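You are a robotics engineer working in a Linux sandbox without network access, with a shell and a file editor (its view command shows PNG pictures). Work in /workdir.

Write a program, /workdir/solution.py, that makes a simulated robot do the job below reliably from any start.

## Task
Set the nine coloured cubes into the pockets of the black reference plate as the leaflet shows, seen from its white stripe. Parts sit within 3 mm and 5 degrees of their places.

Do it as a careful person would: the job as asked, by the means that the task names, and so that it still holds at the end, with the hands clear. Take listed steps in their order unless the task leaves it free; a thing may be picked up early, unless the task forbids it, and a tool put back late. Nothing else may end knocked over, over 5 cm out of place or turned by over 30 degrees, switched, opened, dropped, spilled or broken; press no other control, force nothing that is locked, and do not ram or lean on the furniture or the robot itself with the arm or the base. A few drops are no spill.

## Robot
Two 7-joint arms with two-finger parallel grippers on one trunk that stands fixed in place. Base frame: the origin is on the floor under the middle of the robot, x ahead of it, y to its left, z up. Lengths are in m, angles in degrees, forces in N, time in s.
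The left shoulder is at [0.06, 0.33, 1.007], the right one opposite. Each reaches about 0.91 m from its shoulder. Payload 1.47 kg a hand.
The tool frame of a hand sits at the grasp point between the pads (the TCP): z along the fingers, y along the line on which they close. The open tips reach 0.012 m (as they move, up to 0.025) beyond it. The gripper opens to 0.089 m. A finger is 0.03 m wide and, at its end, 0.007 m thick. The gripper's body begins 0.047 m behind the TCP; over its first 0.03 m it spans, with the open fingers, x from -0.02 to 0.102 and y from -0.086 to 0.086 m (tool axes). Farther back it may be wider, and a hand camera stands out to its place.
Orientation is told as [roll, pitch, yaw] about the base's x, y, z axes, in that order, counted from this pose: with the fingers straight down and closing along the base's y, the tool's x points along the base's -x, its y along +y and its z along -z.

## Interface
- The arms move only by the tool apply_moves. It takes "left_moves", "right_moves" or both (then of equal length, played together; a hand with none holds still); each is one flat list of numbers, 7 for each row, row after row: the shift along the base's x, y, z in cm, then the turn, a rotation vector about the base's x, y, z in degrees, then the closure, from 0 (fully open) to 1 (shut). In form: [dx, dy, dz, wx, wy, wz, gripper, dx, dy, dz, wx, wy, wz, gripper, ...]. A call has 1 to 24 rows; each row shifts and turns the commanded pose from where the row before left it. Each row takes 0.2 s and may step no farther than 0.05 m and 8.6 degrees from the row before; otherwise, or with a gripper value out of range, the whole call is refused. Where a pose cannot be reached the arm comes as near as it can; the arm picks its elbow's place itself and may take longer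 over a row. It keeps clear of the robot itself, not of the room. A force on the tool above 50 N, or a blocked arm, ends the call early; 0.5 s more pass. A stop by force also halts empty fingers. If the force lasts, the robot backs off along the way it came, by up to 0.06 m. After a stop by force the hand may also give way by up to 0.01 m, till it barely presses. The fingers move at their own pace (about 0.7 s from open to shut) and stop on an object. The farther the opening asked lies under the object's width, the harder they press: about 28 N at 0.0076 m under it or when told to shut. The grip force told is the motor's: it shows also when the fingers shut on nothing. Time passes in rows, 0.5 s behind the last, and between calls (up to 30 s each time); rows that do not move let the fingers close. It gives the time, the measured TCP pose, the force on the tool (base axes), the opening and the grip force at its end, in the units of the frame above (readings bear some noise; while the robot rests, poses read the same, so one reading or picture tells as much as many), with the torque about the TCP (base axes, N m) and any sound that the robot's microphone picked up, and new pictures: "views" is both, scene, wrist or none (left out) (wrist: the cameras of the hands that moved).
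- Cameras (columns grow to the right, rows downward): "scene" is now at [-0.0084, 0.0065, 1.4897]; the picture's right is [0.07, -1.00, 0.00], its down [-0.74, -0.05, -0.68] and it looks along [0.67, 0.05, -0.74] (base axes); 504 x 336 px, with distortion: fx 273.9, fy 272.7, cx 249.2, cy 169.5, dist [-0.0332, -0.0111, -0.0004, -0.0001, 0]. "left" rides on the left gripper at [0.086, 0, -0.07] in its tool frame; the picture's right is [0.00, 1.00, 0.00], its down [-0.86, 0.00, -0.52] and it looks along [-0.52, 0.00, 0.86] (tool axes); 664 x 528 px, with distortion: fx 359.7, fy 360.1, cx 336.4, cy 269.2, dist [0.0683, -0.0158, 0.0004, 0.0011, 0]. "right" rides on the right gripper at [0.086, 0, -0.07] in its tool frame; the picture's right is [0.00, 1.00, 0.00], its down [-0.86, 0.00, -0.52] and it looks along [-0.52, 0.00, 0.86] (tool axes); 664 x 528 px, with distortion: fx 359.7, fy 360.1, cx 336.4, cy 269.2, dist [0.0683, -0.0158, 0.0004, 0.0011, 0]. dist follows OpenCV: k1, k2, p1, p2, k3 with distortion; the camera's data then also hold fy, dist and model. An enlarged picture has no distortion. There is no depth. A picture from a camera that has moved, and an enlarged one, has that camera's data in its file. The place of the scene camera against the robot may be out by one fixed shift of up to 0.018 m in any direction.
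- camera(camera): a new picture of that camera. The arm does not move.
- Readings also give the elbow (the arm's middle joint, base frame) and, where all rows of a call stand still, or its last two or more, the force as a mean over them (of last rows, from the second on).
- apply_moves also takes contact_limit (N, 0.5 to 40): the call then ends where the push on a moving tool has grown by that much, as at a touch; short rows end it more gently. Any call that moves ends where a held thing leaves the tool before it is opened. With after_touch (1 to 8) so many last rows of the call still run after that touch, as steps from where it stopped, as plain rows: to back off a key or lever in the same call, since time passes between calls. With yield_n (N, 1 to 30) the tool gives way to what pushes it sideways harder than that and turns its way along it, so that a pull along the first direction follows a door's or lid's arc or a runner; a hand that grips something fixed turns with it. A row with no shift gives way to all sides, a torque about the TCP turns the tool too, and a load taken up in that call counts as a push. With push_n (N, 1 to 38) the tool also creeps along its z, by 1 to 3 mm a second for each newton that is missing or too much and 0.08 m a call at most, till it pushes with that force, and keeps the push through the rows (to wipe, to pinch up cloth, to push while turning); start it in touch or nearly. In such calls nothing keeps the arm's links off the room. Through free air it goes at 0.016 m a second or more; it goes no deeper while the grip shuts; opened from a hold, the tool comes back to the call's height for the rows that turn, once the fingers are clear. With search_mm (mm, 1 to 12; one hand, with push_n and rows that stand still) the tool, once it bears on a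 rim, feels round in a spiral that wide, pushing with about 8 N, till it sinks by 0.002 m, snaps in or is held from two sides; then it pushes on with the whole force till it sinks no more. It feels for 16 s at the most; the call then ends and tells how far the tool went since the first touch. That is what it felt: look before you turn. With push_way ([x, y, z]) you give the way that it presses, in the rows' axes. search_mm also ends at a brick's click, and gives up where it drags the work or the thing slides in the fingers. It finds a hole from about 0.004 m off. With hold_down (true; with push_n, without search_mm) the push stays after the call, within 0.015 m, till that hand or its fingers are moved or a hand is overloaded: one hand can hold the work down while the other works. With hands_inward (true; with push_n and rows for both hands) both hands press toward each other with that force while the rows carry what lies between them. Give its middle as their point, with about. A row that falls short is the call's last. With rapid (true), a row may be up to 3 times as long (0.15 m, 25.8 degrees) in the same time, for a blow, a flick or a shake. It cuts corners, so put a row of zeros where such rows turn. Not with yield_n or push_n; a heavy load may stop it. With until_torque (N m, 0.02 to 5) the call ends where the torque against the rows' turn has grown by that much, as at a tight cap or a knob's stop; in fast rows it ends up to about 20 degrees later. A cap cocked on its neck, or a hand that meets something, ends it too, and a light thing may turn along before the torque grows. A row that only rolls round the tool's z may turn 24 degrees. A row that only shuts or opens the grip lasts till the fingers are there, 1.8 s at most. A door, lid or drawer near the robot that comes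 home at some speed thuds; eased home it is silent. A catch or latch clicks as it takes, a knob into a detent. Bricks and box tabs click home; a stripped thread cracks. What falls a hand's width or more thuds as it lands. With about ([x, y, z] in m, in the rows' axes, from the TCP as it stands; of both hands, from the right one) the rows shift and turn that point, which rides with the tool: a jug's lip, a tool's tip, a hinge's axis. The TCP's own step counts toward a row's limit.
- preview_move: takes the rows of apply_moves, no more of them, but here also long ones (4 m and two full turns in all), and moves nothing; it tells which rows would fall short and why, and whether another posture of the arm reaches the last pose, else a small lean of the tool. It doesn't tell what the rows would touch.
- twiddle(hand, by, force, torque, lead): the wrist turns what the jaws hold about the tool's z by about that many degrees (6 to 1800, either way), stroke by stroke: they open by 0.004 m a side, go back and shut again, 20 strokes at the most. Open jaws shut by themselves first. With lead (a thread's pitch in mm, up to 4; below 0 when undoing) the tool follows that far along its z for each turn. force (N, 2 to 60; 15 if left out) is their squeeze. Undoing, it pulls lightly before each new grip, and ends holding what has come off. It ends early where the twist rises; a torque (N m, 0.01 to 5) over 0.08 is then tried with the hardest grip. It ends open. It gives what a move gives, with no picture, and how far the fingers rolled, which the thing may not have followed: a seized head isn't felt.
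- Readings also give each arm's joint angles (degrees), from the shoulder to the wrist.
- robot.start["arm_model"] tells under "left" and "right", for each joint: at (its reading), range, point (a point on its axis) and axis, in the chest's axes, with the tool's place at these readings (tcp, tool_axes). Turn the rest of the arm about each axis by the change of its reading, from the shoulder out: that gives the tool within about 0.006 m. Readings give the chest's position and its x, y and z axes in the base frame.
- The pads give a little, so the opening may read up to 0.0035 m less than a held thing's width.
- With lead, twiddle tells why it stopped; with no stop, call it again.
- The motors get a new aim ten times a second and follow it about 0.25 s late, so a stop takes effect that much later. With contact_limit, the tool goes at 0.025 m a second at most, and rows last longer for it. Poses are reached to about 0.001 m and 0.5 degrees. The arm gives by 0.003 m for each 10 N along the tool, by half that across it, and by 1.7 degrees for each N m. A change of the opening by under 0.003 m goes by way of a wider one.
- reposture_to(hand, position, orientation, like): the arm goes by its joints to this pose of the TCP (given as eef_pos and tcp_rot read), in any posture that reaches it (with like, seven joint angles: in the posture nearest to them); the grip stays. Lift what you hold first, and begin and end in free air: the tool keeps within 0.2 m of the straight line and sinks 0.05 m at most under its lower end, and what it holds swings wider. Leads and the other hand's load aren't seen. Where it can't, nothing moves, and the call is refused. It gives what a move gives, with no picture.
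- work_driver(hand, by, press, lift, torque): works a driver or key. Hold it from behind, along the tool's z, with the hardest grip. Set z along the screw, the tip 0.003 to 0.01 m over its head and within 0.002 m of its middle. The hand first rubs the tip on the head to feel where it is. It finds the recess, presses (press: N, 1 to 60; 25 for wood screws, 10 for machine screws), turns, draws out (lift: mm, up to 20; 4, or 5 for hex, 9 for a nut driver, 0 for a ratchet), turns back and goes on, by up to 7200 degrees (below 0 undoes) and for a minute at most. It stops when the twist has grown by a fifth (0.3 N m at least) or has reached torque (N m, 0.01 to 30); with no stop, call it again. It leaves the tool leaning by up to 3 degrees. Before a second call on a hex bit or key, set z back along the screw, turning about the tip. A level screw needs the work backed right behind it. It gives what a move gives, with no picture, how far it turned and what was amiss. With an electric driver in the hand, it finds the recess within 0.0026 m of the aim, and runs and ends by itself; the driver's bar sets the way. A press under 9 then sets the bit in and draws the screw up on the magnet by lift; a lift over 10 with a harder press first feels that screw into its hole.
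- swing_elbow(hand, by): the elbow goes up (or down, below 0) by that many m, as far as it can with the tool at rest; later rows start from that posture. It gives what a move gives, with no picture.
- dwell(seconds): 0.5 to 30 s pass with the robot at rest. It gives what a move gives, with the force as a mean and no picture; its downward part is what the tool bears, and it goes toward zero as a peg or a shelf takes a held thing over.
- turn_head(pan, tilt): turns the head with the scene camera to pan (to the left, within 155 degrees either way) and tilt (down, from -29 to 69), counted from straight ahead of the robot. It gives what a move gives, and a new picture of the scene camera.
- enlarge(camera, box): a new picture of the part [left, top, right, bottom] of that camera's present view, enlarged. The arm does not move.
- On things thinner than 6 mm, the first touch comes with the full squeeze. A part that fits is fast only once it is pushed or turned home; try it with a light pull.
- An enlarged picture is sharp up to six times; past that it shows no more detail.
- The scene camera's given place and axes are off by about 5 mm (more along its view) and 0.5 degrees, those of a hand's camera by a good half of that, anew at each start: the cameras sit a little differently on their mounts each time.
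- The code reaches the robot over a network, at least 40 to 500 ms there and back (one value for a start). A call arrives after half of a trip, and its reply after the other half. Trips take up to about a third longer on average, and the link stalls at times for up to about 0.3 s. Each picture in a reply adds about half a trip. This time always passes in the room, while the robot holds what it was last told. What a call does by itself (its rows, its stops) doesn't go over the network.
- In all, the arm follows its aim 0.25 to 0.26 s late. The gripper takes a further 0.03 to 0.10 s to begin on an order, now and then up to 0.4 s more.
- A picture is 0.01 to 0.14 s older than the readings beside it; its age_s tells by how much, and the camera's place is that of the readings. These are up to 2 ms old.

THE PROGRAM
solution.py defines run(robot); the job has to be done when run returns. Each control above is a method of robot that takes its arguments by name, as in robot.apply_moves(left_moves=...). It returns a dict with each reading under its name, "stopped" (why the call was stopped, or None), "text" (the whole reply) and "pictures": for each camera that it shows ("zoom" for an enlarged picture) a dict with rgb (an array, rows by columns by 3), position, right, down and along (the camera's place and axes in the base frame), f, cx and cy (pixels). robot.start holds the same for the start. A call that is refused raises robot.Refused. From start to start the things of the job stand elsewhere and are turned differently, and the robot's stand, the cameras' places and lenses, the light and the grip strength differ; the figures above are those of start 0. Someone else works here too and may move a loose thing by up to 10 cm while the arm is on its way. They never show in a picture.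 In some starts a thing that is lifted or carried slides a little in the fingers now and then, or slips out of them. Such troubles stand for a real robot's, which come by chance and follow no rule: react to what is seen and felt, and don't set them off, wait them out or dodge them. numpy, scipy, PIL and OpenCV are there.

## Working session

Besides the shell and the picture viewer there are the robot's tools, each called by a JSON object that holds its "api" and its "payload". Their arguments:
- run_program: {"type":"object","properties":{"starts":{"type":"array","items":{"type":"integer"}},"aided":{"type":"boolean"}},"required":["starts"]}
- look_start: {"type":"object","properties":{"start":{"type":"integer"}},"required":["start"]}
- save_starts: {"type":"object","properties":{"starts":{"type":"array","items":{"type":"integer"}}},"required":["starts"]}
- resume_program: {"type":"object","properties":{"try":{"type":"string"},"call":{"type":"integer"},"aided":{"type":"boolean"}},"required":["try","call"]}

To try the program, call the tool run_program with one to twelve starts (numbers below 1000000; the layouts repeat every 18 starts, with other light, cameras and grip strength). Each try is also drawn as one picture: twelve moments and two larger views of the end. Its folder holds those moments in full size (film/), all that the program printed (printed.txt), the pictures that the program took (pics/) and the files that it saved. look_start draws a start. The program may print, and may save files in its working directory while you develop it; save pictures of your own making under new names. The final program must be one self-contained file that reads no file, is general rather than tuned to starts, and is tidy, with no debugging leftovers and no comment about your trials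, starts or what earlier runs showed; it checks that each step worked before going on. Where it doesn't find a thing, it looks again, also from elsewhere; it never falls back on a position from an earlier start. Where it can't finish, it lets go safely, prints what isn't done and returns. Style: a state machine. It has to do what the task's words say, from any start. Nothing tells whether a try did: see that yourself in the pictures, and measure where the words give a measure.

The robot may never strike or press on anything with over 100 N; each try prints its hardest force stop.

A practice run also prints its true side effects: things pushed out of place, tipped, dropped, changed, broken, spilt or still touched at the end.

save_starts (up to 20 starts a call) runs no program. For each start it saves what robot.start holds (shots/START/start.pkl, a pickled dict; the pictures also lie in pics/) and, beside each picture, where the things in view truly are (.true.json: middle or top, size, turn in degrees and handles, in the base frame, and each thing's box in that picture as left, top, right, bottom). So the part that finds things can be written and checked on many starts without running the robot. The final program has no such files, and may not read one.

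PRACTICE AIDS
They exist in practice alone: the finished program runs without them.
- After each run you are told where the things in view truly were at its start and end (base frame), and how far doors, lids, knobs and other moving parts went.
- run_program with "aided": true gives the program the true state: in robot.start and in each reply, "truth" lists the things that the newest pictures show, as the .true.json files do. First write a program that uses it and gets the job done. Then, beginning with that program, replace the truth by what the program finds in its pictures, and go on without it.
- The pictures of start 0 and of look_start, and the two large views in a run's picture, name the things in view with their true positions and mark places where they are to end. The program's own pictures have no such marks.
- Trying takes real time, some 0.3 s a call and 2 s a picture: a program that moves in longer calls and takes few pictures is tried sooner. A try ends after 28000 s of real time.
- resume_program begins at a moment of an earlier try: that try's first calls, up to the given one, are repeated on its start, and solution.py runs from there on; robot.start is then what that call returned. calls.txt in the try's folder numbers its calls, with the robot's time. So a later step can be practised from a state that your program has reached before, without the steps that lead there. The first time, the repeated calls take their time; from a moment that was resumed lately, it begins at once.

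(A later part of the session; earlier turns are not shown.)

```bash
cd /workdir && sed -n 400,780p dev/p1_vision.py
```

```text
    beside_stripe = (samples[:, 1] < STRIPE[2] + 0.0005) & (samples[:, 2] > -0.001) & (eye[1] > -y)
    samples[beside_stripe, 6] = FAINT
    return samples


def sheet_outline(eye):
    width, height = SHEET_SIZE
    return rectangle_outline(-width / 2, width / 2, 0, height, 0, eye, 0.015)


@dataclass
class Fit:
    pose: Pose
    support: float      # share of the visible outline that lies on edges
    seen: float         # share of the outline that is visible

    @property
    def merit(self):
        return self.support * min(1.0, 0.35 + self.seen)


def edge_offsets(view, evidence, mask, points, across, ridges, reach, fine, gamma):
    """How far along `across` the nearest fitting edge lies; also which points are visible."""
    pixel = view.pixel_size(points.mean(axis=0))
    step = max(pixel / 2, reach / 10)
    half = int(np.ceil(reach / step)) + 4
    offsets = np.arange(-half, half + 1) * step
    pixels = view.project(points[:, None] + across[:, None] * offsets[:, None])
    visible = view.sample(mask, pixels)[:, half - 4:half + 5].min(axis=1) > 0.9
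    profile, contrasts = view.sample(evidence, pixels), view.sample(view.contrasts(gamma), pixels)
    inner, outer = profile[:, :-8], profile[:, 8:]
    within = np.minimum(inner, outer) > 0.6
    glare = view.sample(view.smooth, pixels)[:, 8:].min(axis=2) > 235
    fits = np.where(ridges[:, None], within, (inner - outer > 0.22) | (within & glare))
    strength = np.where(ridges[:, None] | fine, np.linalg.norm(contrasts[:, 2:-6] - contrasts[:, 6:-2], axis=2),
                        (profile[:, 2:-6] - profile[:, 6:-2]) * (1 - 0.4 * (offsets[4:-4] / reach) ** 2))
    rows = np.arange(len(points))
    best = np.argmax(strength * fits, axis=1)
    inside = (best > 0) & (best < strength.shape[1] - 1)
    best = np.clip(best, 1, strength.shape[1] - 2)
    before, at, after = (strength[rows, best + k] for k in (-1, 0, 1))
    found = visible & inside & fits[rows, best] & (at >= before) & (at >= after)
    fraction = 0.5 * (before - after) / np.minimum(before - 2 * at + after, -1e-6)
    return offsets[4:-4][best] + np.clip(fraction, -1, 1) * step, found, visible


def fit_outline(view, evidence, outline, start, slack, reaches, mask=None, frame=None):
    """Moves a model from `start` till its outline lies on the picture's edges.

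    slack tells how freely it may shift and turn along the axes of `frame`, and
    reaches how far edges are sought in each round.
    """
    mask = view.open if mask is None else mask
    frame = np.eye(3) if frame is None else frame
    stiffness = np.diag(1 / np.square(slack))
    pixel = view.pixel_size(start.p)
    tolerance = max(0.9 * pixel, 0.0005)
    pose, support, seen = start, 0.0, 0.0
    rounds = [(r, False, 1.0) for r in reaches] + [(2.5 * tolerance, True, g) for g in (1.0, 1.0, GAMMA)]
    for reach, fine, gamma in rounds:
        samples = outline(pose.local(view.pose.p))
        if len(samples) < 8 or view.pose.local(pose.p)[2] < 0.04:
            return Fit(start, 0.0, 0.0)
        points, across = pose.place(samples[:, :3]), samples[:, 3:6] @ pose.axes.T
        ridges, sure = samples[:, 6] == RIDGE, samples[:, 6] != FAINT
        offsets, found, visible = edge_offsets(view, evidence, mask, points, across, ridges, reach, fine, gamma)
        if found.sum() < 8:
            return Fit(start, 0.0, visible.mean())
        levers = np.radians(np.cross(points - pose.p, across))
        jacobian, offsets = np.hstack([across @ frame, levers @ frame])[found], offsets[found]
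        drift = np.concatenate([(pose.p - start.p) @ frame, rotation_vector(pose.axes @ start.axes.T) @ frame])
        scale = tolerance / 2 if fine else max(reach / 4, tolerance)
        change = np.zeros(6)
        for widen in (3, 2, 1, 1):
            weights = 2 / (1 + ((offsets - jacobian @ change) / (scale * widen)) ** 2) ** 2 / scale ** 2
            change = np.linalg.solve(jacobian.T @ (jacobian * weights[:, None]) + stiffness,
                                     jacobian.T @ (offsets * weights) - stiffness @ drift)
        pose = Pose(pose.p + frame @ change[:3], rotation_matrix(frame @ change[3:]) @ pose.axes)
        if fine:
            on_edge = np.abs(offsets - jacobian @ change) < tolerance
            support = max(support, np.sum(on_edge & sure[found]) / max(np.sum(visible & sure), 1))
            seen = visible[sure].mean()
    return Fit(pose, support, seen)


def best_of(fits):
    return max(fits, key=lambda fit: fit.merit, default=Fit(Pose(), 0.0, 0.0))


# Edges of a wide open finger as its hand's camera sees them: start, end and the way out.
FINGER_EDGES = np.array([
    [(-0.0116, 0.0432, -0.021), (-0.0116, 0.0434, 0.009), (-1, -1, 0)],
    [(-0.0086, 0.0462, 0.0135), (0.0074, 0.0462, 0.0135), (0, -1, 1)],
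    [(0.0104, 0.0485, 0.0158), (0.0104, 0.0530, 0.0158), (1, 0, 1)],
    [(0.0104, 0.0557, -0.001), (0.0104, 0.0557, 0.013), (1, 1, 0)]])


def fingers_outline(eye):
    return np.vstack([edge_samples(*(edge * (1, side, 1)), eye, count)
                      for side in (1, -1) for edge, count in zip(FINGER_EDGES, (12, 8, 4, 8))])


def find_mount(view, tool):
    """The correction, in the tool's frame, that puts the open fingers where the picture has them."""
    fit = fit_outline(view, np.minimum(view.darkness, 1), fingers_outline, tool,
                      [0.004, 0.004, 0.005, 0.25, 0.25, 0.25], [0.008, 0.005, 0.003, 0.0015], frame=tool.axes)
    return Fit(fit.pose.inverse() @ tool, fit.support, fit.seen)


# --------------------------------------------------------------- the leaflet

def find_sheet(view):
    """The pose of the leaflet: the largest patch of warm white paper."""
    paper = ((view.warmth > 0.09) & (view.balanced.min(axis=2) > 0.55)).astype(np.uint8)
    paper = cv2.morphologyEx(paper, cv2.MORPH_CLOSE, np.ones((3, 3)))
    contours, _ = cv2.findContours(paper, cv2.RETR_EXTERNAL, cv2.CHAIN_APPROX_SIMPLE)
    fits = []
    for contour in sorted(contours, key=cv2.contourArea, reverse=True)[:3]:
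        size = int(np.sqrt(cv2.contourArea(contour)) / 4) | 1
        if size < 9:
            continue
        filled = cv2.drawContours(np.zeros_like(paper), [contour], 0, 1, -1)
        filled = cv2.morphologyEx(filled, cv2.MORPH_CLOSE, np.ones((size // 3 | 1,) * 2))
        core = np.argwhere(cv2.morphologyEx(filled, cv2.MORPH_OPEN, np.ones((size, size))))[:, ::-1]
        if len(core) == 0:
            continue
        evidence = cv2.GaussianBlur(filled.astype(np.float32), (0, 0), 1.0)
        for down, up_sheet in ((2, 0.0), (-2, SHEET_SIZE[1])):
            corners = [core[np.argmax(core @ (side, down))] for side in (-1, 1)]
            rays = view.at_height(corners, view.pose.p[2] - 1) - view.pose.p
            left, right = view.pose.p + rays * SHEET_SIZE[0] / max(level_distance(*rays), 0.01)
            yaw = np.degrees(np.arctan2(right[1] - left[1], right[0] - left[0]))
            edge = Pose((left + right) / 2, turn("z", yaw) @ turn("x", 90 - SHEET_LEAN))
            fits.append(fit_outline(view, evidence, sheet_outline, edge @ Pose([0, -up_sheet, 0]),
                                    [0.05, 0.05, 0.03, 1, 1, 10], [0.04, 0.025, 0.012, 0.006]))
    best = best_of(fits)
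    return best.pose if best.merit > 0.5 else None


def read_pattern(view, sheet):
    """The colour of each pocket in the leaflet's view from above, or None."""
    step, (width, height) = 0.001, SHEET_SIZE
    x, y = np.meshgrid(np.arange(-width / 2, width / 2, step), np.arange(height, 0, -step))
    page = view.sample(view.balanced, view.project(sheet.place(np.stack([x, y, 0 * x], axis=-1))))
    page = np.maximum(page, 1e-3)
    ink = np.clip(2 - page.max(axis=2) / 0.3, 0, 1) * (page.min(axis=2) > 0.55 * page.max(axis=2))

    pitch = PANEL_PITCH / step
    u, v = np.meshgrid(np.arange(-2 * pitch, 2 * pitch), np.arange(-1.8 * pitch, 2.1 * pitch))
    u, v = u / pitch, v / pitch
    panel = (np.abs(u) < 1.58) & (v > -1.58) & (v < 1.84)
    squares = np.maximum(np.abs(u - np.clip(np.rint(u), -1, 1)), np.abs(v - np.clip(np.rint(v), -1, 1))) < 0.35
    stripe = (np.abs(u) < 1.29) & (v > 1.51) & (v < 1.80)
    template = (panel & ~squares & ~stripe).astype(np.float32)
    _, score, _, corner = cv2.minMaxLoc(cv2.matchTemplate(ink.astype(np.float32), template, cv2.TM_CCOEFF_NORMED))
    if score < 0.5:
        return None

    swatches = []
    for row, column in POCKETS:
        i, j = int(corner[1] + (row + 0.8) * pitch), int(corner[0] + (column + 1) * pitch)
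        swatches.append(np.median(page[i - 5:i + 6, j - 5:j + 6].reshape(-1, 3), axis=0))
    distances = colour_distances(np.array(swatches)).T
    places, colours = linear_sum_assignment(distances)
    if distances[places, colours].max() > 0.14:
        return None
    return {POCKETS[p]: list(COLOURS)[c] for p, c in zip(places, colours)}


# ----------------------------------------------------------------- the plate

PLATE_FREE = [0.02, 0.02, 0.02, 1.0, 1.0, 5.0]
PLATE_ON_BENCH = [0.005, 0.005, 0.001, 0.3, 0.3, 3.0]


def plate_zones(x, y):
    """Which points of the plate's top plane lie well within its frame, on its stripe, and just outside it."""
    outside = np.maximum(np.abs(x) - PLATE_HALF[0], np.abs(y) - PLATE_HALF[1])
    off_stripe = np.maximum(np.abs(x) - STRIPE[1], np.maximum(STRIPE[2] - y, y - STRIPE[3]))
    off_pocket = np.maximum(np.abs(wrap(x, POCKET_PITCH)), np.abs(wrap(y - POCKET_SHIFT, POCKET_PITCH)))
    frame = (outside < -0.002) & (off_stripe > 0.002) & (off_pocket > CUBE / 2)
    return frame, off_stripe < -0.001, (outside > 0.004) & (outside < 0.016)


def plate_grid(step):
    span = np.arange(-round(0.126 / step), round(0.126 / step) + 1) * step
    return np.stack(np.meshgrid(span, span), axis=-1)


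def plate_template(yaw, step):
    """Weights that reward a dark frame with a light stripe in light surroundings."""
    frame, stripe, around = plate_zones(*np.moveaxis(plate_grid(step) @ turn("z", yaw)[:2, :2], -1, 0))
    return (frame / frame.sum() - 0.6 * around / around.sum() - 0.4 * stripe / stripe.sum()).astype(np.float32)


def clear_of_cubes(view, plate, filled):
    cubes = (seat(plate, pocket).place(SIGNS * (CUBE / 2 + 0.0005)) for pocket in filled)
    return view.covering(cubes) * view.colourless


def plate_likeness(view, plate, mask):
    """For the frame, the stripe and the surroundings: the share in sight, and how much of that looks right."""
    grid = plate_grid(0.002)
    top, foot = (view.project(plate.place(np.dstack([grid, np.full(grid.shape[:2], z)]))) for z in (0, -PLATE_HEIGHT))
    visible = view.sample(mask, top) > 0.9
    dark, dark_foot = view.sample(view.darkness, top) > 0.7, view.sample(view.darkness, foot) > 0.7
    zones = plate_zones(*np.moveaxis(grid, -1, 0))
    seen = [visible[zone].mean() for zone in zones]
    right = [(looks_right[zone & visible].sum() + 1) / ((zone & visible).sum() + 1)
             for zone, looks_right in zip(zones, (dark, ~dark, ~(dark & dark_foot)))]
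    return np.array(seen), np.array(right)


def find_plate(view, bench, slack, filled):
    top = bench_map(bench + PLATE_HEIGHT, 0.003)
    pixels = view.project(top.points)
    dark = (np.minimum(view.sample(view.darkness, pixels), 1) - 0.5) * view.sample(view.open * view.colourless, pixels)
    guesses = []
    for yaw in range(0, 360, 6):
        _, score, _, (j, i) = cv2.minMaxLoc(cv2.filter2D(dark, -1, plate_template(yaw, top.step)))
        guesses.append((score, Pose(top.points[i, j], turn("z", yaw))))
    fits = []
    for _, guess in sorted(guesses, key=lambda each: -each[0])[:8]:
        fit = fit_outline(view, view.darkness, plate_outline, guess, slack, [0.012, 0.008, 0.004, 0.002],
                          clear_of_cubes(view, guess, filled))
        seen, right = plate_likeness(view, fit.pose, clear_of_cubes(view, fit.pose, filled))
        if fit.support > 0.7 and fit.seen > 0.3 and seen[1] > 0.2 and right.min() > 0.75:
            fits.append(fit)
    return best_of(fits).pose if fits else None


def track_plate(view, plate, filled):
    """The plate, if it is still about where it was."""
    mask = clear_of_cubes(view, plate, filled)
    fit = fit_outline(view, view.darkness, plate_outline, plate, PLATE_ON_BENCH, [0.008, 0.004, 0.002], mask)
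    plate = fit.pose if fit.support > 0.7 and fit.seen > 0.2 else plate
    seen, right = plate_likeness(view, plate, mask)
    return plate if seen[0] > 0.05 and seen[2] > 0.15 and right.min() > 0.75 else None


# ----------------------------------------------------------------- the cubes

def cube_candidates(view, colour, top, pixels, allowed):
    """Places on a map where a patch of the colour has about a cube's size."""
    known = view.sample(view.open, pixels)
    value = view.sample(view.match(colour), pixels) * known

    def mean_within(width):
        size = (int(width / top.step) | 1,) * 2
        return cv2.blur(value, size) / np.maximum(cv2.blur(known, size), 0.5)

    response = 0.5 * (mean_within(0.024) + mean_within(0.038)) - mean_within(0.085)
    return top.peaks(response * allowed * known, 0.13, 0.03, 4 if colour == "white" else 2)


def fit_cube(view, colour, start, slack, reaches, outline=cube_outline):
    """An outline fit that counts only as far as the face toward the camera has the colour."""
    fit = fit_outline(view, view.evidence(colour), outline, start, slack, reaches)
    if fit.support > 0:
        facing = unit(fit.pose.local(view.pose.p))
        spread = np.array(list(itertools.product((-0.008, 0, 0.008), (-0.008, 0, 0.008), (0, 0.008))))
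        pixels = view.project(fit.pose.place(spread + facing * 0.008)[None])
        weights = view.sample(view.open, pixels)
        purity = np.sum(view.sample(view.match(colour), pixels) * weights) / max(weights.sum(), 1.0)
        fit.support *= min(1.0, purity / 0.6)
    return fit


def fit_upright_cube(view, colour, point, bench, height_slack):
    """A cube that stands level somewhere on the ray through a point."""
    eye = view.pose.p
    slack = [0.02, 0.02, height_slack, 0.4, 0.4, 60]
    best = best_of([])
    for floor in (TRAY_FLOOR / 2, PLATE_HEIGHT, CUBE + PLATE_HEIGHT - POCKET_DEPTH):
        centre = eye + (point - eye) * (bench + floor + CUBE / 2 - eye[2]) / (point[2] - eye[2])
        fit = best_of(fit_cube(view, colour, Pose(centre, turn("z", yaw)), slack, [0.009, 0.006, 0.004, 0.002])
                      for yaw in (0, 30, 60))
        if fit.merit > best.merit + 0.1:
            best = fit
        if best.merit > 0.85:
            break
    return best


def fit_tilted_cube(view, colour, centre, bench):
    slack = [0.01, 0.01, 0.01, 25, 25, 60]
    starts = (Pose(centre, turn("z", way) @ turn("x", 25) @ turn("z", spin))
              for way in range(0, 360, 45) for spin in (0, 45))
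    fits = (fit_cube(view, colour, start, slack, [0.008, 0.005, 0.003, 0.002]) for start in starts)
    return best_of(fit for fit in fits if cube_corners(fit.pose)[:, 2].min() > bench - 0.004)


def fit_seated_cube(view, colour, place):
    """The cube in a pocket; no support if it does not sit right there."""
    fit = fit_cube(view, colour, place, [0.002, 0.002, 0.001, 1, 1, 2], [0.003], seated_outline)
    return fit if sits_at(fit.pose, place, 0.0025 + view.pixel_size(place.p)) else Fit(place, 0.0, fit.seen)


def edge_maps(view):
    """How surely a level edge, and an upright one, runs through each pixel."""
    shade = np.log(view.balanced + 0.15)
    maps = []
    for axis, blur in enumerate(((9, 1), (1, 7))):
        slope = np.linalg.norm(np.gradient(cv2.blur(shade, blur), axis=axis), axis=2)
        slope = slope - cv2.GaussianBlur(slope, (0, 0), 3) * 0.8
        maps.append(cv2.GaussianBlur(np.clip(slope / 0.012 - 0.2, 0, 1), (0, 0), 0.8))
    return maps


def fit_held_cube(view, tool, expected):
    """The cube between the pads, where it can only have slid and swung in their plane.

    It has edges along its outline and none across its faces, whatever lies behind it.
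    """
    level, upright = edge_maps(view)
    slides = np.array(list(itertools.product(range(-18, 19), [0], range(-14, 33)))) * 0.0005
    span = np.linspace(-0.011, 0.011, 24)
    faces = np.array([(CUBE / 2, 0, along) for along in span] + [(along, 0, -CUBE / 2) for along in span[2:-2:2]])
    last_swing = rotation_vector(expected.axes)[1]

    def edges(image, points):
        return view.sample(image, view.project(points + (slides @ tool.axes.T)[:, None])).mean(axis=1)

    guesses = []
    for swing in (np.clip(last_swing, -25, 35), *range(-25, 36, 5)):
        cube = tool @ Pose(expected.p * (1, 0, 1), turn("y", swing))
        outline = held_outline(cube.local(view.pose.p))
        points, sides = cube.place(outline[:, :3]), np.abs(outline[:, 4]) > 0.5
        score = (3 * edges(level, points[~sides]) + 2 * edges(upright, points[sides])
                 - 27 * edges(level, cube.place(faces))
                 - 60 * np.linalg.norm(slides, axis=1) - 0.3 * abs(swing - last_swing) ** 0.3)
        guesses.append((score.max(), cube.shifted(tool.axes @ slides[score.argmax()])))
    start = max(guesses, key=lambda guess: guess[0])[1]
    everywhere = np.ones_like(view.open)
    return fit_outline(view, everywhere, held_outline, start, [0.002, 0.0007, 0.002, 0.7, 3, 0.7], [],
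                       mask=everywhere, frame=tool.axes)


def find_cubes(view, colours, bench, sheet, plate, height_slack, thorough=(), ruled_out=()):
    """The best fit of each colour's cube; those named in `thorough` may also lie tilted."""
    top = bench_map(bench + CUBE / 2 + TRAY_FLOOR, 0.002)
    pixels = view.project(top.points)
    behind, beside = beyond_foot(sheet, top.points)
    on_bench = ((behind < np.where(beside > 0.02, 0.08, 0.01))
                & (level_distance(top.points, view.pose.p) < 2.2 * (view.pose.p[2] - bench)))
    found = {}
    for colour in colours:
        allowed = on_bench.copy()
        for point in (point for name, point in ruled_out if name == colour):
            allowed &= level_distance(top.points, point) > CUBE
        best = best_of([])
        for point in cube_candidates(view, colour, top, pixels, allowed):
            fit = best_of([])
            if beyond_plate(plate, point) < 0:
                places = sorted((seat(plate, p) for p in POCKETS), key=lambda s: level_distance(s.p, point))
                fit = best_of(fit_seated_cube(view, colour, place) for place in places[:2])
            if fit.support < 0.7:
                fit = best_of([fit, fit_upright_cube(view, colour, point, bench, height_slack)])
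            if colour in thorough and fit.support < 0.85:
                tilted = fit_tilted_cube(view, colour, fit.pose.p if fit.support else point, bench)
                fit = tilted if tilted.merit > fit.merit + 0.12 else fit
            best = best_of([best, fit])
            if best.merit > 0.85:
                break
        found[colour] = Fit(best.pose.stood_up(), best.support, best.seen)
    return found


def flat_places(view, bench):
    """Points of the bench top or the tray floor, with the distance from each to the nearest edge."""
    top = bench_map(bench + TRAY_FLOOR / 2, 0.002)
    pixels = view.project(top.points)
    shade = cv2.GaussianBlur(np.log(np.maximum(view.sample(view.balanced, pixels), 0.02)), (0, 0), 1.0)
    slope = np.hypot(*np.gradient(shade, axis=(0, 1))).max(axis=2)
    flat = (slope < 0.035) & (shade.min(axis=2) > np.log(0.4))
    room = cv2.distanceTransform(flat.astype(np.uint8), cv2.DIST_L2, 5) * top.step
    return top.points[::4, ::4].reshape(-1, 3), room[::4, ::4].ravel()
```

```bash
cd /workdir && cat dev/p2_plan.py; cat dev/p4_debug.py; cat dev/common.py; cat dev/t11.py
```

```text
# ----------------------------------------------------------------- the robot

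FULL_OPENING = 0.0888
FINGERS_DOWN = np.diag([-1.0, 1.0, -1.0])
ELBOW_UP = [-40, -29, 0, 119, 0, 90, -170]
FLANGE, WRIST_OFFSET, WRIST_REACH = 0.247, 0.076, 0.649
MOST_ROWS = 24


def tool_pose(point, yaw, lean):
    """Fingers down; a lean takes the wrist back over the hand's camera."""
    return Pose(point, turn("z", yaw) @ turn("y", -lean) @ FINGERS_DOWN)


def lean_of(tool):
    ahead, _, up = tool.axes[:, 2] @ turn("z", tool.yaw)
    return np.degrees(np.arctan2(ahead, -up))


def between(start, end, step, angle=7.0):
    """The poses on the way from one tool pose to another, with a gentle start and stop."""
    first, last = (np.array([*tool.p, tool.yaw, lean_of(tool)]) for tool in (start, end))
    change = last - first
    count = int(np.ceil(max(np.linalg.norm(change[:3]) / step, np.linalg.norm(change[3:]) / angle)))
    stops = [first + change * (k + 0.5) / count for k in range(count if count > 1 else 0)]
    return [tool_pose(stop[:3], *stop[3:]) for stop in stops] + [end]


@lru_cache(maxsize=None)
def hand_points(opening):
    """Points on the fingers, the knuckles, the camera and the wrist, in the tool's frame."""
    tip = fingertip(opening)
    profile = [(0.0, 0.0), (0.009, 0.0), (0.009, 0.009), (0.013, 0.018), (0.015, 0.028), (0.021, 0.038),
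               (0.044, 0.075)]
    fingers = [(x, side * (opening / 2 + out), tip - back)
               for x in np.linspace(-0.014, 0.014, 9) for side in (-1, 1) for out, back in profile]
    camera = list(itertools.product((0.07, 0.102), (-0.025, 0.0, 0.025), (-0.047, -0.09)))
    wrist = [(0.05 * np.cos(a), 0.05 * np.sin(a), z)
             for a in np.radians(range(0, 360, 30)) for z in (-0.08, -0.14, -0.22)]
    return np.array(fingers + camera + wrist)


class Arm:
    """One arm: its latest readings, the pose it was last told, and its camera."""

    def __init__(self, robot, name):
        self.robot, self.name = robot, name
        self.side = 1 if name == "left" else -1
        self.shoulder = np.array(robot.start["chest position"]) + (0.06, 0.33 * self.side, 0.0)
        self.rest = tool_pose(self.shoulder + (0.24, 0.22 * self.side, 0.093), 50 * self.side, 0)
        self.mount = Pose()
        self.closure = 0.0
        self.resting = False
        self.read(robot.start)

    def read(self, reply):
        roll, pitch, yaw = reply[f"{self.name}_tcp_rot"]
        axes = turn("z", yaw) @ turn("y", pitch) @ turn("x", roll) @ FINGERS_DOWN
        self.tool = self.aim = Pose(reply[f"{self.name}_eef_pos"], axes)
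        self.width = reply[f"{self.name}_width"]

    @property
    def holds_cube(self):
        return self.closure == 1 and abs(self.width - CUBE) < 0.0045

    def bearing(self, point):
        return np.degrees(np.arctan2(point[1] - self.shoulder[1], point[0] - self.shoulder[0]))

    def twist(self, tool):
        """How far the last joint is turned from its stop, with the elbow upright."""
        return self.side * (tool.yaw - self.bearing(tool.p))

    def spare_reach(self, tool):
        along = tool.axes[:, 2]
        to_flange = tool.p - FLANGE * along - self.shoulder
        return WRIST_REACH - np.linalg.norm(to_flange - WRIST_OFFSET * unit(to_flange - (to_flange @ along) * along))

    def rows(self, poses):
        steps = [(*(b.p - a.p) * 100, *rotation_vector(b.axes @ a.axes.T), self.closure)
                 for a, b in zip([self.aim] + poses, poses)]
        return {f"{self.name}_moves": [float(number) for row in steps for number in row]}

    def play(self, poses, **options):
        """Runs through poses; tells whether the arm got to the last one."""
        self.resting = False
        for first in range(0, len(poses), MOST_ROWS):
            part = poses[first:first + MOST_ROWS]
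            reply = self.robot.apply_moves(**self.rows(part), views="none", **options)
            self.read(reply)
            if (reply["stopped"] or np.linalg.norm(self.tool.p - part[-1].p) > 0.006
                    or angle_between(self.tool, part[-1]) > 3):
                return False
            self.aim = part[-1]
        return True

    def move(self, *targets, step=0.04, **options):
        poses = [pose for a, b in zip((self.aim,) + targets, targets) for pose in between(a, b, step)]
        return self.play(poses + poses[-1:], **options)

    def steer(self, target, **options):
        """A short move that also makes up for what the arm now stands off its aim."""
        return self.move(Pose(self.aim.p + target.p - self.tool.p, target.axes @ self.tool.axes.T @ self.aim.axes),
                         **options)

    def can_reach(self, *targets):
        poses = [pose for a, b in zip((self.aim,) + targets, targets) for pose in between(a, b, 0.25, 50)]
        return not any("fall short" in key for key in self.robot.preview_move(**self.rows(poses)))

    def set_opening(self, opening):
        closure = float(np.clip(1 - opening / FULL_OPENING, 0, 1))
        if closure != self.closure:
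            self.closure = closure
            self.play([self.aim])

    def feel_for_pocket(self):
        rows = self.rows([self.aim] * 2)
        self.read(self.robot.apply_moves(**rows, views="none", push_n=8, search_mm=4, push_way=[0, 0, -1]))

    def take_rest_posture(self):
        self.read(self.robot.reposture_to(hand=self.name, position=self.rest.p.tolist(),
                                          orientation=[0, 0, 50 * self.side], like=ELBOW_UP))
        self.resting = True

    def picture(self):
        return self.robot.camera(camera=self.name)["pictures"][self.name]

    def look(self):
        view = View(self.picture(), self.tool @ self.mount @ self.tool.inverse())
        view.open = view.covering(self.tool.place(solid) for solid in finger_solids(self.width))
        return view


class Head:
    def __init__(self, robot):
        self.robot = robot
        self.correction = Pose()
        self.direction = self.picture = None

    def face(self, direction):
        if direction != self.direction:
            self.direction = direction
            self.picture = self.robot.turn_head(pan=direction[0], tilt=direction[1])["pictures"]["scene"]
        return View(self.picture, self.correction)

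    def zoom(self, points):
        """A new, enlarged view that takes in some points; None if they lie outside the picture."""
        whole = View(self.picture, self.correction)
        pixels = whole.project(points)
        low, high = (np.clip(np.rint(end), 0, whole.size) for end in (pixels.min(axis=0), pixels.max(axis=0)))
        if (high - low).min() < 24:
            return None
        reply = self.robot.enlarge(camera="scene", box=[int(end) for end in (*low, *high)])
        return View(reply["pictures"]["zoom"], self.correction)

    def zoom_around(self, point, radius):
        return self.zoom(point + SIGNS * (radius, radius, 0.02))


# ------------------------------------------------------------------ planning

GRIP_DEPTH = 0.014                  # of the fingertips under the cube's top
RELEASE_OPENING = 0.037
HEADROOM = 0.022                    # under a carried cube
LEANS = (0, 7, 14, 20)


@dataclass(frozen=True)
class Grip:
    lean: float
    offset: float = 0.0
    opening: float = 0.046

    @cached_property
    def held(self):
        """The cube in the tool's frame."""
        axes = turn("y", self.lean)
        tips = (self.offset, 0.0, GRIP_DEPTH - CUBE / 2 - 0.012 * np.sin(np.radians(self.lean)))
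        return Pose((0.0, 0.0, fingertip(CUBE)) - axes @ tips, axes)

    @property
    def cost(self):
        return (self.lean / 13) ** 2 + 200 * abs(self.offset) + 100 * (Grip.opening - self.opening)


GRIPS = [Grip(*choice) for choice in itertools.product(LEANS, (0.0, -0.005, 0.005), (0.046, 0.038))]


@dataclass
class Way:
    cost: float
    tool: Pose


@dataclass
class Errand:
    """One trip of a cube: into its pocket, or else to a free spot."""
    colour: str
    arm: Arm
    grip: Grip
    pick: Pose
    drop: Pose
    spot: Pose = None
    cost: float = 0.0


def shortfall(value, wanted, scale):
    return (max(0.0, wanted - value) / scale) ** 2


def cheapest(choices):
    return min((choice for choice in choices if choice.cost < np.inf), key=lambda choice: choice.cost, default=None)


class World:
    """What is known of the bench, and the errands that it allows."""

    def __init__(self, arms, sheet, pattern):
        self.arms, self.sheet = arms, sheet
        self.pockets = {colour: pocket for pocket, colour in pattern.items()}
        self.bench = sheet.p[2]
        self.plate = None
        self.cubes, self.seated = {}, set()
        self.ground = []            # points that are known to lie on the bench
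        self.spots = []             # flat places, with the room round each
        self.troubles = []          # tool poses that did not work, with what that counts against them

    def place_of(self, colour):
        return seat(self.plate, self.pockets[colour])

    @property
    def filled(self):
        return [self.pockets[colour] for colour in self.seated]

    def set_plate(self, plate):
        self.plate = plate.levelled()
        self.cubes.update({colour: self.place_of(colour) for colour in self.seated})

    def above(self, tool):
        """The pose over another at which a held cube passes over all the others."""
        top = max([self.bench + CUBE] + [cube_corners(cube)[:, 2].max() for cube in self.cubes.values()])
        return tool.raised(max(0.0, top + HEADROOM + CUBE / 2 + Grip(0).held.p[2] - tool.p[2]))

    def wall_clearance(self, points):
        """From the leaflet, and from the equipment that stands in line with its foot."""
        behind, beside = beyond_foot(self.sheet, points)
        lean = np.radians(SHEET_LEAN)
        over_sheet = (points[:, 2] - self.bench) * np.sin(lean) - behind * np.cos(lean)
        return np.maximum(-behind, np.minimum(over_sheet, -beside)).min()

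    def clearance(self, points, colour):
        """From the plate and from the cubes of other colours."""
        boxes = [(self.plate.raised(-PLATE_HEIGHT / 2), (*PLATE_HALF, PLATE_HEIGHT / 2))]
        boxes += [(cube, CUBE / 2) for name, cube in self.cubes.items()
                  if name != colour and level_distance(cube.p, points[0]) < 0.16]
        return min(box_distance(pose, half, points).min() for pose, half in boxes)

    def strain(self, arm, tool, opening, colour):
        """What speaks against taking the hand down to a pose; infinite where it cannot be done."""
        twist = arm.twist(tool)
        spare = arm.spare_reach(tool.raised(self.bench + 0.102 - tool.p[2]))
        if not -20 < twist < 150 or abs(tool.yaw) > 140 or spare < 0.002:
            return np.inf
        points = tool.place(hand_points(opening))
        wall, room = self.wall_clearance(points), self.clearance(points, colour)
        if wall < 0.0 or room < 0.001:
            return np.inf
        trouble = sum(cost for other, pose, cost in self.troubles
                      if other is arm and level_distance(pose.p, tool.p) < 0.015
                      and abs(pose.yaw - tool.yaw) < 12 and abs(lean_of(pose) - lean_of(tool)) < 4)
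        return (trouble + shortfall(twist, 10, 12) + shortfall(spare, 0.025, 0.012) + shortfall(wall, 0.03, 0.012)
                + shortfall(room, 0.006, 0.0025) + (tool.yaw / 110) ** 2)

    def way(self, arm, colour, cube, held, opening):
        """The best of the tool poses that have a cube, standing where `cube` does, held as `held`."""
        spins = (0, 180) if cube.tilt > 8 else (0, 90, 180, 270)
        tools = (tool_pose(cube.p, cube.yaw + spin, 0) @ held.inverse() for spin in spins)
        return cheapest(Way(self.strain(arm, tool, opening, colour), tool) for tool in tools)

    def is_free(self, colour, point, room):
        return all(level_distance(cube.p, point) > room for name, cube in self.cubes.items() if name != colour)

    def way_to_pocket(self, arm, colour, held):
        place = self.place_of(colour)
        return self.way(arm, colour, place, held, RELEASE_OPENING) if self.is_free(colour, place.p, 0.038) else None

    def picks(self, colour):
        """Errands that are planned as far as the grasp."""
        ways = ((arm, grip, self.way(arm, colour, self.cubes[colour], grip.held, grip.opening))
                for arm in self.arms for grip in GRIPS)
        return [Errand(colour, arm, grip, way.tool, None, cost=way.cost + grip.cost) for arm, grip, way in ways if way]

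    def to_pocket(self, picks):
        ways = ((pick, self.way_to_pocket(pick.arm, pick.colour, pick.grip.held)) for pick in picks)
        return cheapest(replace(pick, drop=way.tool, cost=pick.cost + way.cost) for pick, way in ways if way)

    def free_spots(self, colour):
        """Flat places on the bench that leave room for a cube and the fingers round it."""
        hull = cv2.convexHull(np.array([point[:2] for point in self.ground], np.float32))
        chosen = []
        for point, room in sorted(self.spots, key=lambda spot: -spot[1]):
            if (cv2.pointPolygonTest(hull, (float(point[0]), float(point[1])), True) > -0.005
                    and beyond_foot(self.sheet, point)[0] < -0.05 and beyond_plate(self.plate, point) > 0.04
                    and self.is_free(colour, point, 0.056)
                    and all(level_distance(point, other) > 0.015 for other, _ in chosen)):
                chosen.append((point, room))
        return chosen

    def to_spot(self, picks, onward):
        """The best errand to a free spot; with onward, one from which the cube can go on to its pocket."""
        picks = [cheapest(pick for pick in picks if (pick.arm, pick.grip.lean) == key)
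                 for key in dict.fromkeys((pick.arm, pick.grip.lean) for pick in picks)]
        if not picks:
            return None
        colour = picks[0].colour
        sequels = [(arm, Grip(lean), self.way_to_pocket(arm, colour, Grip(lean).held))
                   for arm in self.arms for lean in LEANS]
        front = min(point[0] for point in self.ground)
        errands = []
        for (point, room), yaw in itertools.product(self.free_spots(colour), range(0, 90, 15)):
            spot = Pose((*point[:2], self.bench + CUBE / 2 + TRAY_FLOOR / 2), turn("z", yaw))
            later = 0.0
            if onward:
                ways = ((self.way(arm, colour, spot, grip.held, grip.opening), grip.cost + end.cost)
                        for arm, grip, end in sequels if end)
                later = min((way.cost + cost for way, cost in ways if way), default=np.inf)
            for pick in picks if later < np.inf else ():
                way = self.way(pick.arm, colour, spot, pick.grip.held, RELEASE_OPENING)
                if way:
                    cost = (pick.cost + way.cost + later + shortfall(room, 0.032, 0.005)
                            + shortfall(point[0] - front, 0.05, 0.03) + 3 * level_distance(point, pick.pick.p))
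                    errands.append(replace(pick, drop=way.tool, spot=spot, cost=cost))
        return cheapest(errands)

    def errand_for(self, colour):
        """Straight into the pocket if that is easy, or else by way of a free spot."""
        picks = self.picks(colour)
        direct = self.to_pocket(picks) if self.cubes[colour].tilt < 8 else None
        if direct and direct.cost < 8:
            return direct
        relay = self.to_spot(picks, onward=True)
        return direct if direct and (relay is None or direct.cost < relay.cost + 4) else relay

    def errand_making_room(self, colour):
        """Takes away a cube that is in the way of this one's."""
        ends = np.array([self.cubes[colour].p, self.place_of(colour).p])
        others = sorted(set(self.cubes) - self.seated - {colour},
                        key=lambda name: level_distance(ends, self.cubes[name].p).min())
        helpful = [name for name in others if self.without(name).errand_for(colour)]
        near = [name for name in others if level_distance(ends, self.cubes[name].p).min() < 0.06]
        for name in helpful + near:
            elsewhere = copy.copy(self)
            elsewhere.spots = [spot for spot in self.spots if level_distance(spot[0], self.cubes[name].p) > 0.05]
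            errand = elsewhere.to_spot(self.picks(name), onward=False)
            if errand:
                return errand
        return None

    def without(self, colour):
        other = copy.copy(self)
        other.cubes = {name: cube for name, cube in self.cubes.items() if name != colour}
        other.spots = self.spots + [(self.cubes[colour].p, CUBE)]
        return other

    def route(self, start, end, opening):
        """Waypoints that keep the hand off the leaflet and the equipment on its way."""
        away = -self.sheet.levelled().axes[:, 1]
        at_ends = min(self.wall_clearance(tool.place(hand_points(opening))) for tool in (start, end))
        for back in (0.0, 0.03, 0.06, 0.09):
            a, b = start.shifted(away * back), end.shifted(away * back)
            on_way = min(self.wall_clearance(tool.place(hand_points(opening))) for tool in between(a, b, 0.02))
            if on_way > min(0.02, at_ends - 0.002):
                break
        return [a, b, end] if back else [end]


# ---- development log (not part of the final program)
import time as _time, pickle as _pickle
np.set_printoptions(precision=1, suppress=True, linewidth=220)
def _p(x): return 'None' if x is None else '(%.1f %.1f %.1f y%.1f t%.1f)' % (*(x.p*1000), x.yaw, x.tilt)
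def _a(x): return None if x is None else (x.p.copy(), x.axes.copy())
_T = [0.0]; _calls = [0]; _state = ['']; _job = [None]; _meta = {'pics': [], 'moves': [], 'calls': []}; _out = []
_print = print
def print(*a, **k):
    _out.append(' '.join(str(x) for x in a))
def _wrap_state(name):
    f = getattr(Job, name)
    def g(self):
        t = _time.process_time(); _state[0] = name
        try: nxt = f(self)
        except Exception:
            import traceback; print('EXC', traceback.format_exc()); raise
        e = self.errand; w = self.world; o = ''
        if name == 'prepare': o = ' '.join('%s mount p %s r %s' % (a.name, np.array2string(a.mount.p*1000, precision=2), np.array2string(rotation_vector(a.mount.axes), precision=3)) for a in self.arms)
        if name == 'read_leaflet' and w: o = _p(w.sheet) + ' ' + ' '.join(w.pockets)
        if name == 'measure_plate' and w: o = 'plate %s bench %.4f head %s sheet %s' % (_p(w.plate), w.bench, self.head.correction.p*1000, _p(w.sheet))
        if name == 'survey': o = ' '.join('%s(%.0f %.0f %.0f)' % (c[:2], *(x.p*1000)) + ('T%.0f' % x.tilt if x.tilt > 4 else '') for c, x in w.cubes.items() if c not in w.seated)
        if name in ('choose', 'divert') and e and nxt in (State.APPROACH, State.CARRY): o = '%s %s %s pick %s tw%.0f drop %s tw%.0f spot %s cost %.1f' % (e.colour, e.arm.name, (e.grip.lean, e.grip.offset, e.grip.opening), _p(e.pick), e.arm.twist(e.pick), _p(e.drop), e.arm.twist(e.drop), e.spot is not None, e.cost)
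        if name == 'approach': o = '%s %s' % (_p(w.cubes.get(e.colour)), (e.grip.lean, e.grip.offset, e.grip.opening))
        if name == 'grasp': o = 'off %s w%.1f' % ((e.arm.tool.p-e.pick.p)*1000, e.arm.width*1000)
        if name in ('carry', 'align', 'insert', 'set_down'): o = 'held %s %s off %s' % (self.held.p*1000, rotation_vector(self.held.axes), (e.arm.tool.p-e.drop.p)*1000) + (' plate ' + _p(w.plate) if name == 'align' else '')
        print('[%d %.0fs %.1fc] %s>%s %s' % (_calls[0], _T[0], _time.process_time()-t, name, nxt.name, o))
        return nxt
    setattr(Job, name, g)
for _s in State:
    if _s is not State.DONE: _wrap_state(_s.name.lower())
_read = Arm.read
def _logged_read(self, reply):
    _read(self, reply)
    if _meta['calls']: _meta['calls'][-1].update(hand=self.name, tool=_a(self.tool), width=self.width, force=reply.get(self.name + '_contact_force'), joints=reply.get(self.name + '_joint angles'))
Arm.read = _logged_read
_play = Arm.play
def _logged_play(self, poses, **k):
    start = self.tool; ok = _play(self, poses, **k)
    _meta['moves'].append(dict(call=_calls[0], state=_state[0], hand=self.name, start=_a(start), aim=_a(poses[-1]), tool=_a(self.tool), ok=ok, rows=len(poses), options=k, closure=self.closure))
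    return ok
Arm.play = _logged_play
class _Spy:
    def __init__(s, r): s._r = r; s.start = r.start; s.Refused = r.Refused
    def __getattr__(s, n):
        def f(**k):
            r = getattr(s._r, n)(**k); _calls[0] += 1; _T[0] = r.get('t', _T[0])
            why = str(r.get('stopped') or '')
            _meta['calls'].append(dict(call=_calls[0], name=n, state=_state[0], t=_T[0], stopped=why, sound=[(x, v) for x, v in r.items() if 'sound' in x or 'heard' in x], text=r.get('text') if why else None))
            if why: print('   call', _calls[0], n, 'SEARCH' if 'search_mm' in k else '', 'touch ' + why[8:18] if 'as much as was asked' in why else why[:170])
            if _meta['calls'][-1]['sound']: print('   call', _calls[0], _meta['calls'][-1]['sound'])
            if n == 'preview_move' and any('fall short' in x for x in r): print('   preview', [str(v)[:200] for x, v in r.items() if 'fall short' in x])
            j = _job[0]; w = j.world
            for cam in r.get('pictures') or {}:
                arm = next((a for a in j.arms if a.name == cam), None)
                _meta['pics'].append(dict(call=_calls[0], cam=cam, state=_state[0], truth=r.get('truth'), head=_a(j.head.correction), held=_a(j.held),
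                    tool=arm and _a(arm.tool), mount=arm and _a(arm.mount), width=arm and arm.width, holds=arm and arm.holds_cube,
                    colour=j.errand and j.errand.colour, lean=j.errand and j.errand.grip.lean, plate=w and _a(w.plate), sheet=w and _a(w.sheet), bench=w and w.bench,
                    seated=w and set(w.seated), pockets=w and dict(w.pockets), cubes=w and {c: _a(x) for c, x in w.cubes.items()}))
            return r
        return f
def run(robot):
    _meta['start_truth'] = robot.start.get('truth')
    try:
        _job[0] = Job(_Spy(robot)); _job[0].run()
    finally:
        _pickle.dump(_meta, open('meta.pkl', 'wb')); open('log.txt', 'w').write('\n'.join(_out) + '\n')
        notes = [x for x in _out if not x.startswith(('[', '   call'))]
        _print(' | '.join(dict.fromkeys(x[:90] for x in notes))[:900], '| setbacks', _job[0].setbacks, 'searches', sum('SEARCH' in x and 'call' in x for x in _out))
import sys,pickle,time; sys.path.insert(0,'dev')
from p1_vision import *
np.set_printoptions(precision=1,suppress=True,linewidth=200)
def tool(d,h): return Pose(d[h+'_eef_pos'],Rotation.from_euler('xyz',d[h+'_tcp_rot'],degrees=True).as_matrix()@np.diag([-1.,1,-1]))
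def truth(d):
    out={}
    for t in d['truth']:
        n=t['name']
        if n=='reference plate': out['plate']=Pose(np.array(t['centre'])+[0,0,.009],turn('z',t['yaw']))
        elif n.endswith('cube') or n.split()[0] in COLOURS: out[n.split()[0]]=Pose(t['centre'],turn('z',t['yaw']))
    return out
def truth(d):
    T=d['truth']
    pl=[Pose(np.array(t['centre'])+[0,0,.009],turn('z',t['yaw'])) for t in T if t['name']=='reference plate']
    return (pl[0] if pl else None),[Pose(t['centre'],turn('z',t['yaw'])) for t in T if t['name']=='reference cube']
def handview(d,h,mount=Pose()):
    T=tool(d,h); v=View(d['pictures'][h],T@mount@T.inverse())
    v.open=v.covering(T.place(s) for s in finger_solids(d[h+'_width'])); v.open[-12:]=0
    return v
def draw(v,pose,outline,evidence,size=300,r=0.035,mask=None):
    c=v.project(pose.p); k=size/(2*r/v.pixel_size(pose.p))
    M=np.array([[k,0,size/2-k*c[0]],[0,k,size/2-k*c[1]]])
    im=cv2.warpAffine(np.clip(v.rgb,0,255).astype(np.uint8)[:,:,::-1].copy(),M,(size,size),flags=cv2.INTER_CUBIC)
    ev=cv2.cvtColor(cv2.warpAffine(np.clip(evidence*180,0,255).astype(np.uint8),M,(size,size)),cv2.COLOR_GRAY2BGR)
    s=outline(pose.local(v.pose.p)); P=pose.place(s[:,:3]); A=s[:,3:6]@pose.axes.T
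    tol=max(0.9*v.pixel_size(pose.p),0.0005)
    off,found,vis=edge_offsets(v,np.ones_like(v.open) if outline is held_outline else evidence,v.open if mask is None else mask,P,A,s[:,6]==1,2.5*tol,True,1.0)
    for p,o,f,w in zip(v.project(P),off,found,vis):
        q=M@np.r_[p,1]; col=(128,128,128) if not w else (0,0,255) if not f else (0,255,0) if abs(o)<tol else (0,200,255)
        for t in (im,ev): cv2.circle(t,(int(round(q[0])),int(round(q[1]))),1,col,-1)
    return np.vstack([im,ev])
def sheet_of(ims,cols,path='dev/t.png'):
    ims=list(ims)
    while len(ims)%cols: ims.append(np.zeros_like(ims[0]))
    cv2.imwrite(path,np.vstack([np.hstack(ims[i:i+cols]) for i in range(0,len(ims),cols)]))
import json,re,glob
CAM=Pose([0.086,0,-0.07],np.array([[0,1,0],[-0.856,0,-0.517],[-0.517,0,0.856]]).T)
def load(path):
    d=json.load(open(path[:-4]+'.json')); d['rgb']=cv2.imread(path)[:,:,::-1]; return d
def mounts(run):
    l=[x for x in open(run+'/printed.txt') if 'mount' in x][0]
    out={}
    for n,p,r in re.findall(r'(\w+) mount p \[(.*?)\] r \[(.*?)\]',l):
        out[n]=Pose(np.array(p.split(),float)/1000,rotation_matrix(np.array(r.split(),float)))
    return out
def runview(run,name,width=0.030):
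    d=load(f'{run}/pics/{name}.png'); h=name.split('_')[1]
    T=View(d,Pose()).pose@CAM.inverse()
    v=View(d,T@mounts(run)[h]@T.inverse()); v.open=v.covering(T.place(s) for s in finger_solids(width))
    return v,T
def P(a): return None if a is None else Pose(*a)
def shots(run):
    m=pickle.load(open(run+'/meta.pkl','rb')); fs=[f for f in sorted(glob.glob(run+'/pics/*.png'),key=lambda f:int(f.split('/')[-1].split('_')[0])) if '/000_' not in f]
    assert len(fs)==len(m['pics']),(len(fs),len(m['pics']))
    for f,d in zip(fs,m['pics']):
        d['file']=f; d['name']=f.split('/')[1][4:].replace('start','')+'/'+f.split('/')[-1][:-4]
        for k in ('tool','mount','head','held','plate','sheet'): d[k]=P(d[k])
        if d['cubes'] is not None: d['cubes']={c:P(x) for c,x in d['cubes'].items()}
        yield d
def view_of(d):
    pic=load(d['file'])
    if d['tool'] is None: return View(pic,d['head'])
    T=d['tool']; v=View(pic,T@d['mount']@T.inverse()); v.open=v.covering(T.place(s) for s in finger_solids(d['width'])); return v
from common import *
rng=np.random.default_rng(0)
noise=float(sys.argv[1]); runs=sys.argv[2:]
ims=[];E=[];ts=[]
for run in runs:
    R=[]
    for d in shots(run):
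        if d['holds'] and d['truth']:
            _,cs=truth(d); t=min(cs,key=lambda c:np.linalg.norm(c.p-d['tool'].p)); tp=d['tool'].local(t.p)
            if np.linalg.norm(tp-(0,0,.028))>0.02: continue
            exp=Pose(tp+np.array([rng.uniform(-6,6),0,rng.uniform(-12,4)])*noise/1000,turn('y',min(35,d['lean']+(rng.uniform(-20,20) if noise>1 else 0))))
            if noise>1: exp.p=(exp.p-tp)/noise+tp
            v=view_of(d); t0=time.time(); f=fit_held_cube(v,d['tool'],exp); ts.append(time.time()-t0); h=d['tool'].inverse()@f.pose
            R.append((d,v,f,np.r_[(h.p-tp)*1000,rotation_vector(h.axes)[1]-d['lean'],f.support]))
    A=np.array([r[3] for r in R]); med=np.median(A,axis=0); print(run,len(R),'median',med,'std',A.std(axis=0),'min sup %.2f'%A[:,4].min())
    for d,v,f,e in R:
        if np.abs(e-med)[:3].max()>1.8 or abs(e[3])>3.5 or e[4]<0.7:
            print('  ',d['name'],d['colour'],e)
            ims.append(draw(v,f.pose,held_outline,edge_maps(v)[0],size=260,r=0.035,mask=np.ones_like(v.open))) if len(ims)<14 else 0
print(np.mean(ts))
if ims: sheet_of(ims,7)
```

```bash
cd /workdir && python dev/t11.py 0.0 runs/010_start18 runs/010_start24 runs/010_start30 runs/010_start33 2>&1 | cut -c1-120 | awk 'NR%3==1 || /median/' | head -60
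```

```text
runs/010_start18 80 median [ 0.1  0.2 -0.5 -0.9  1. ] std [ 2.9  0.3  3.  11.3  0.1] min sup 0.55
   18/195_left blue [-2.9  0.3  2.1 -0.2  0.9]
   18/201_left blue [  4.    0.5  -1.  -24.8   0.6]
   18/257_left orange [ -7.   -0.6  -6.3 -25.7   0.7]
   18/282_left orange [ -4.9  -0.5  -8.9 -28.    0.7]
   18/308_left orange [-5.   0.1 -6.9 11.2  0.6]
   18/327_left orange [-6.2  0.3 -7.4  8.2  0.7]
   18/348_left orange [ -8.3  -0.4  -5.9 -26.1   0.7]
   18/371_left orange [-5.3  0.2 -6.7 11.1  0.5]
runs/010_start24 81 median [ 0.6 -0.2 -0.5  0.4  1. ] std [1.4 0.4 1.9 9.2 0.1] min sup 0.57
   24/142_left blue [  0.7  -0.5   3.5 -21.7   0.8]
   24/208_left orange [  2.8  -0.6   0.2 -21.1   0.7]
   24/288_left red [  1.2  -0.1   2.3 -19.9   0.8]
   24/360_left pink [  2.4  -0.5   2.3 -21.7   0.7]
   24/385_left pink [  2.4  -0.2   2.2 -21.7   0.8]
   24/412_left pink [  2.4  -0.3   2.2 -21.8   0.8]
   24/437_left pink [ -3.3   0.6  -6.5 -16.8   0.7]
runs/010_start30 72 median [ 0.9  0.1 -0.6  0.7  1. ] std [ 2.1  0.4  2.  10.2  0.2] min sup 0.45
   30/091_right white [ -1.8   0.5  -8.2 -17.5   0.7]
   30/135_right green [ -0.4   0.2  -7.3 -11.    0.8]
   30/169_left yellow [  2.5  -0.2   1.5 -22.5   0.8]
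   30/187_left yellow [  3.2  -0.5   1.3 -22.2   0.7]
   30/213_left yellow [ -5.7   0.2  -4.2 -18.5   0.7]
   30/239_left yellow [  2.7  -0.1   0.8 -18.9   0.7]
   30/265_left yellow [ -6.6   1.1  -2.  -17.9   0.7]
   30/290_left yellow [ -3.7  -0.1  -4.8 -22.1   0.7]
   30/318_left yellow [  2.7  -0.    1.8 -20.8   0.7]
runs/010_start33 86 median [-0.1  0.2 -0.7  0.3  1. ] std [ 2.3  0.4  3.2 12.1  0.2] min sup 0.50
   33/154_left yellow [  0.7   0.2 -10.1 -15.4   0.7]
   33/196_left blue [ -2.7  -0.   -5.7 -14.9   0.8]
   33/220_left blue [-9.5  0.5 -5.8 29.3  0.7]
   33/240_left blue [-4.1  0.6 -1.9 33.   0.7]
   33/347_left orange [ -3.6   0.1  -5.3 -21.2   0.5]
   33/387_left brown [ -5.8   0.5  -4.5 -19.6   0.7]
   33/449_left red [  3.6   0.2   8.8 -23.5   0.5]
   33/459_left red [ -2.7   0.4  -6.5 -15.8   0.6]
   33/478_left red [ -1.2  -0.1  -8.1 -16.2   0.7]
0.11510263266608259
```

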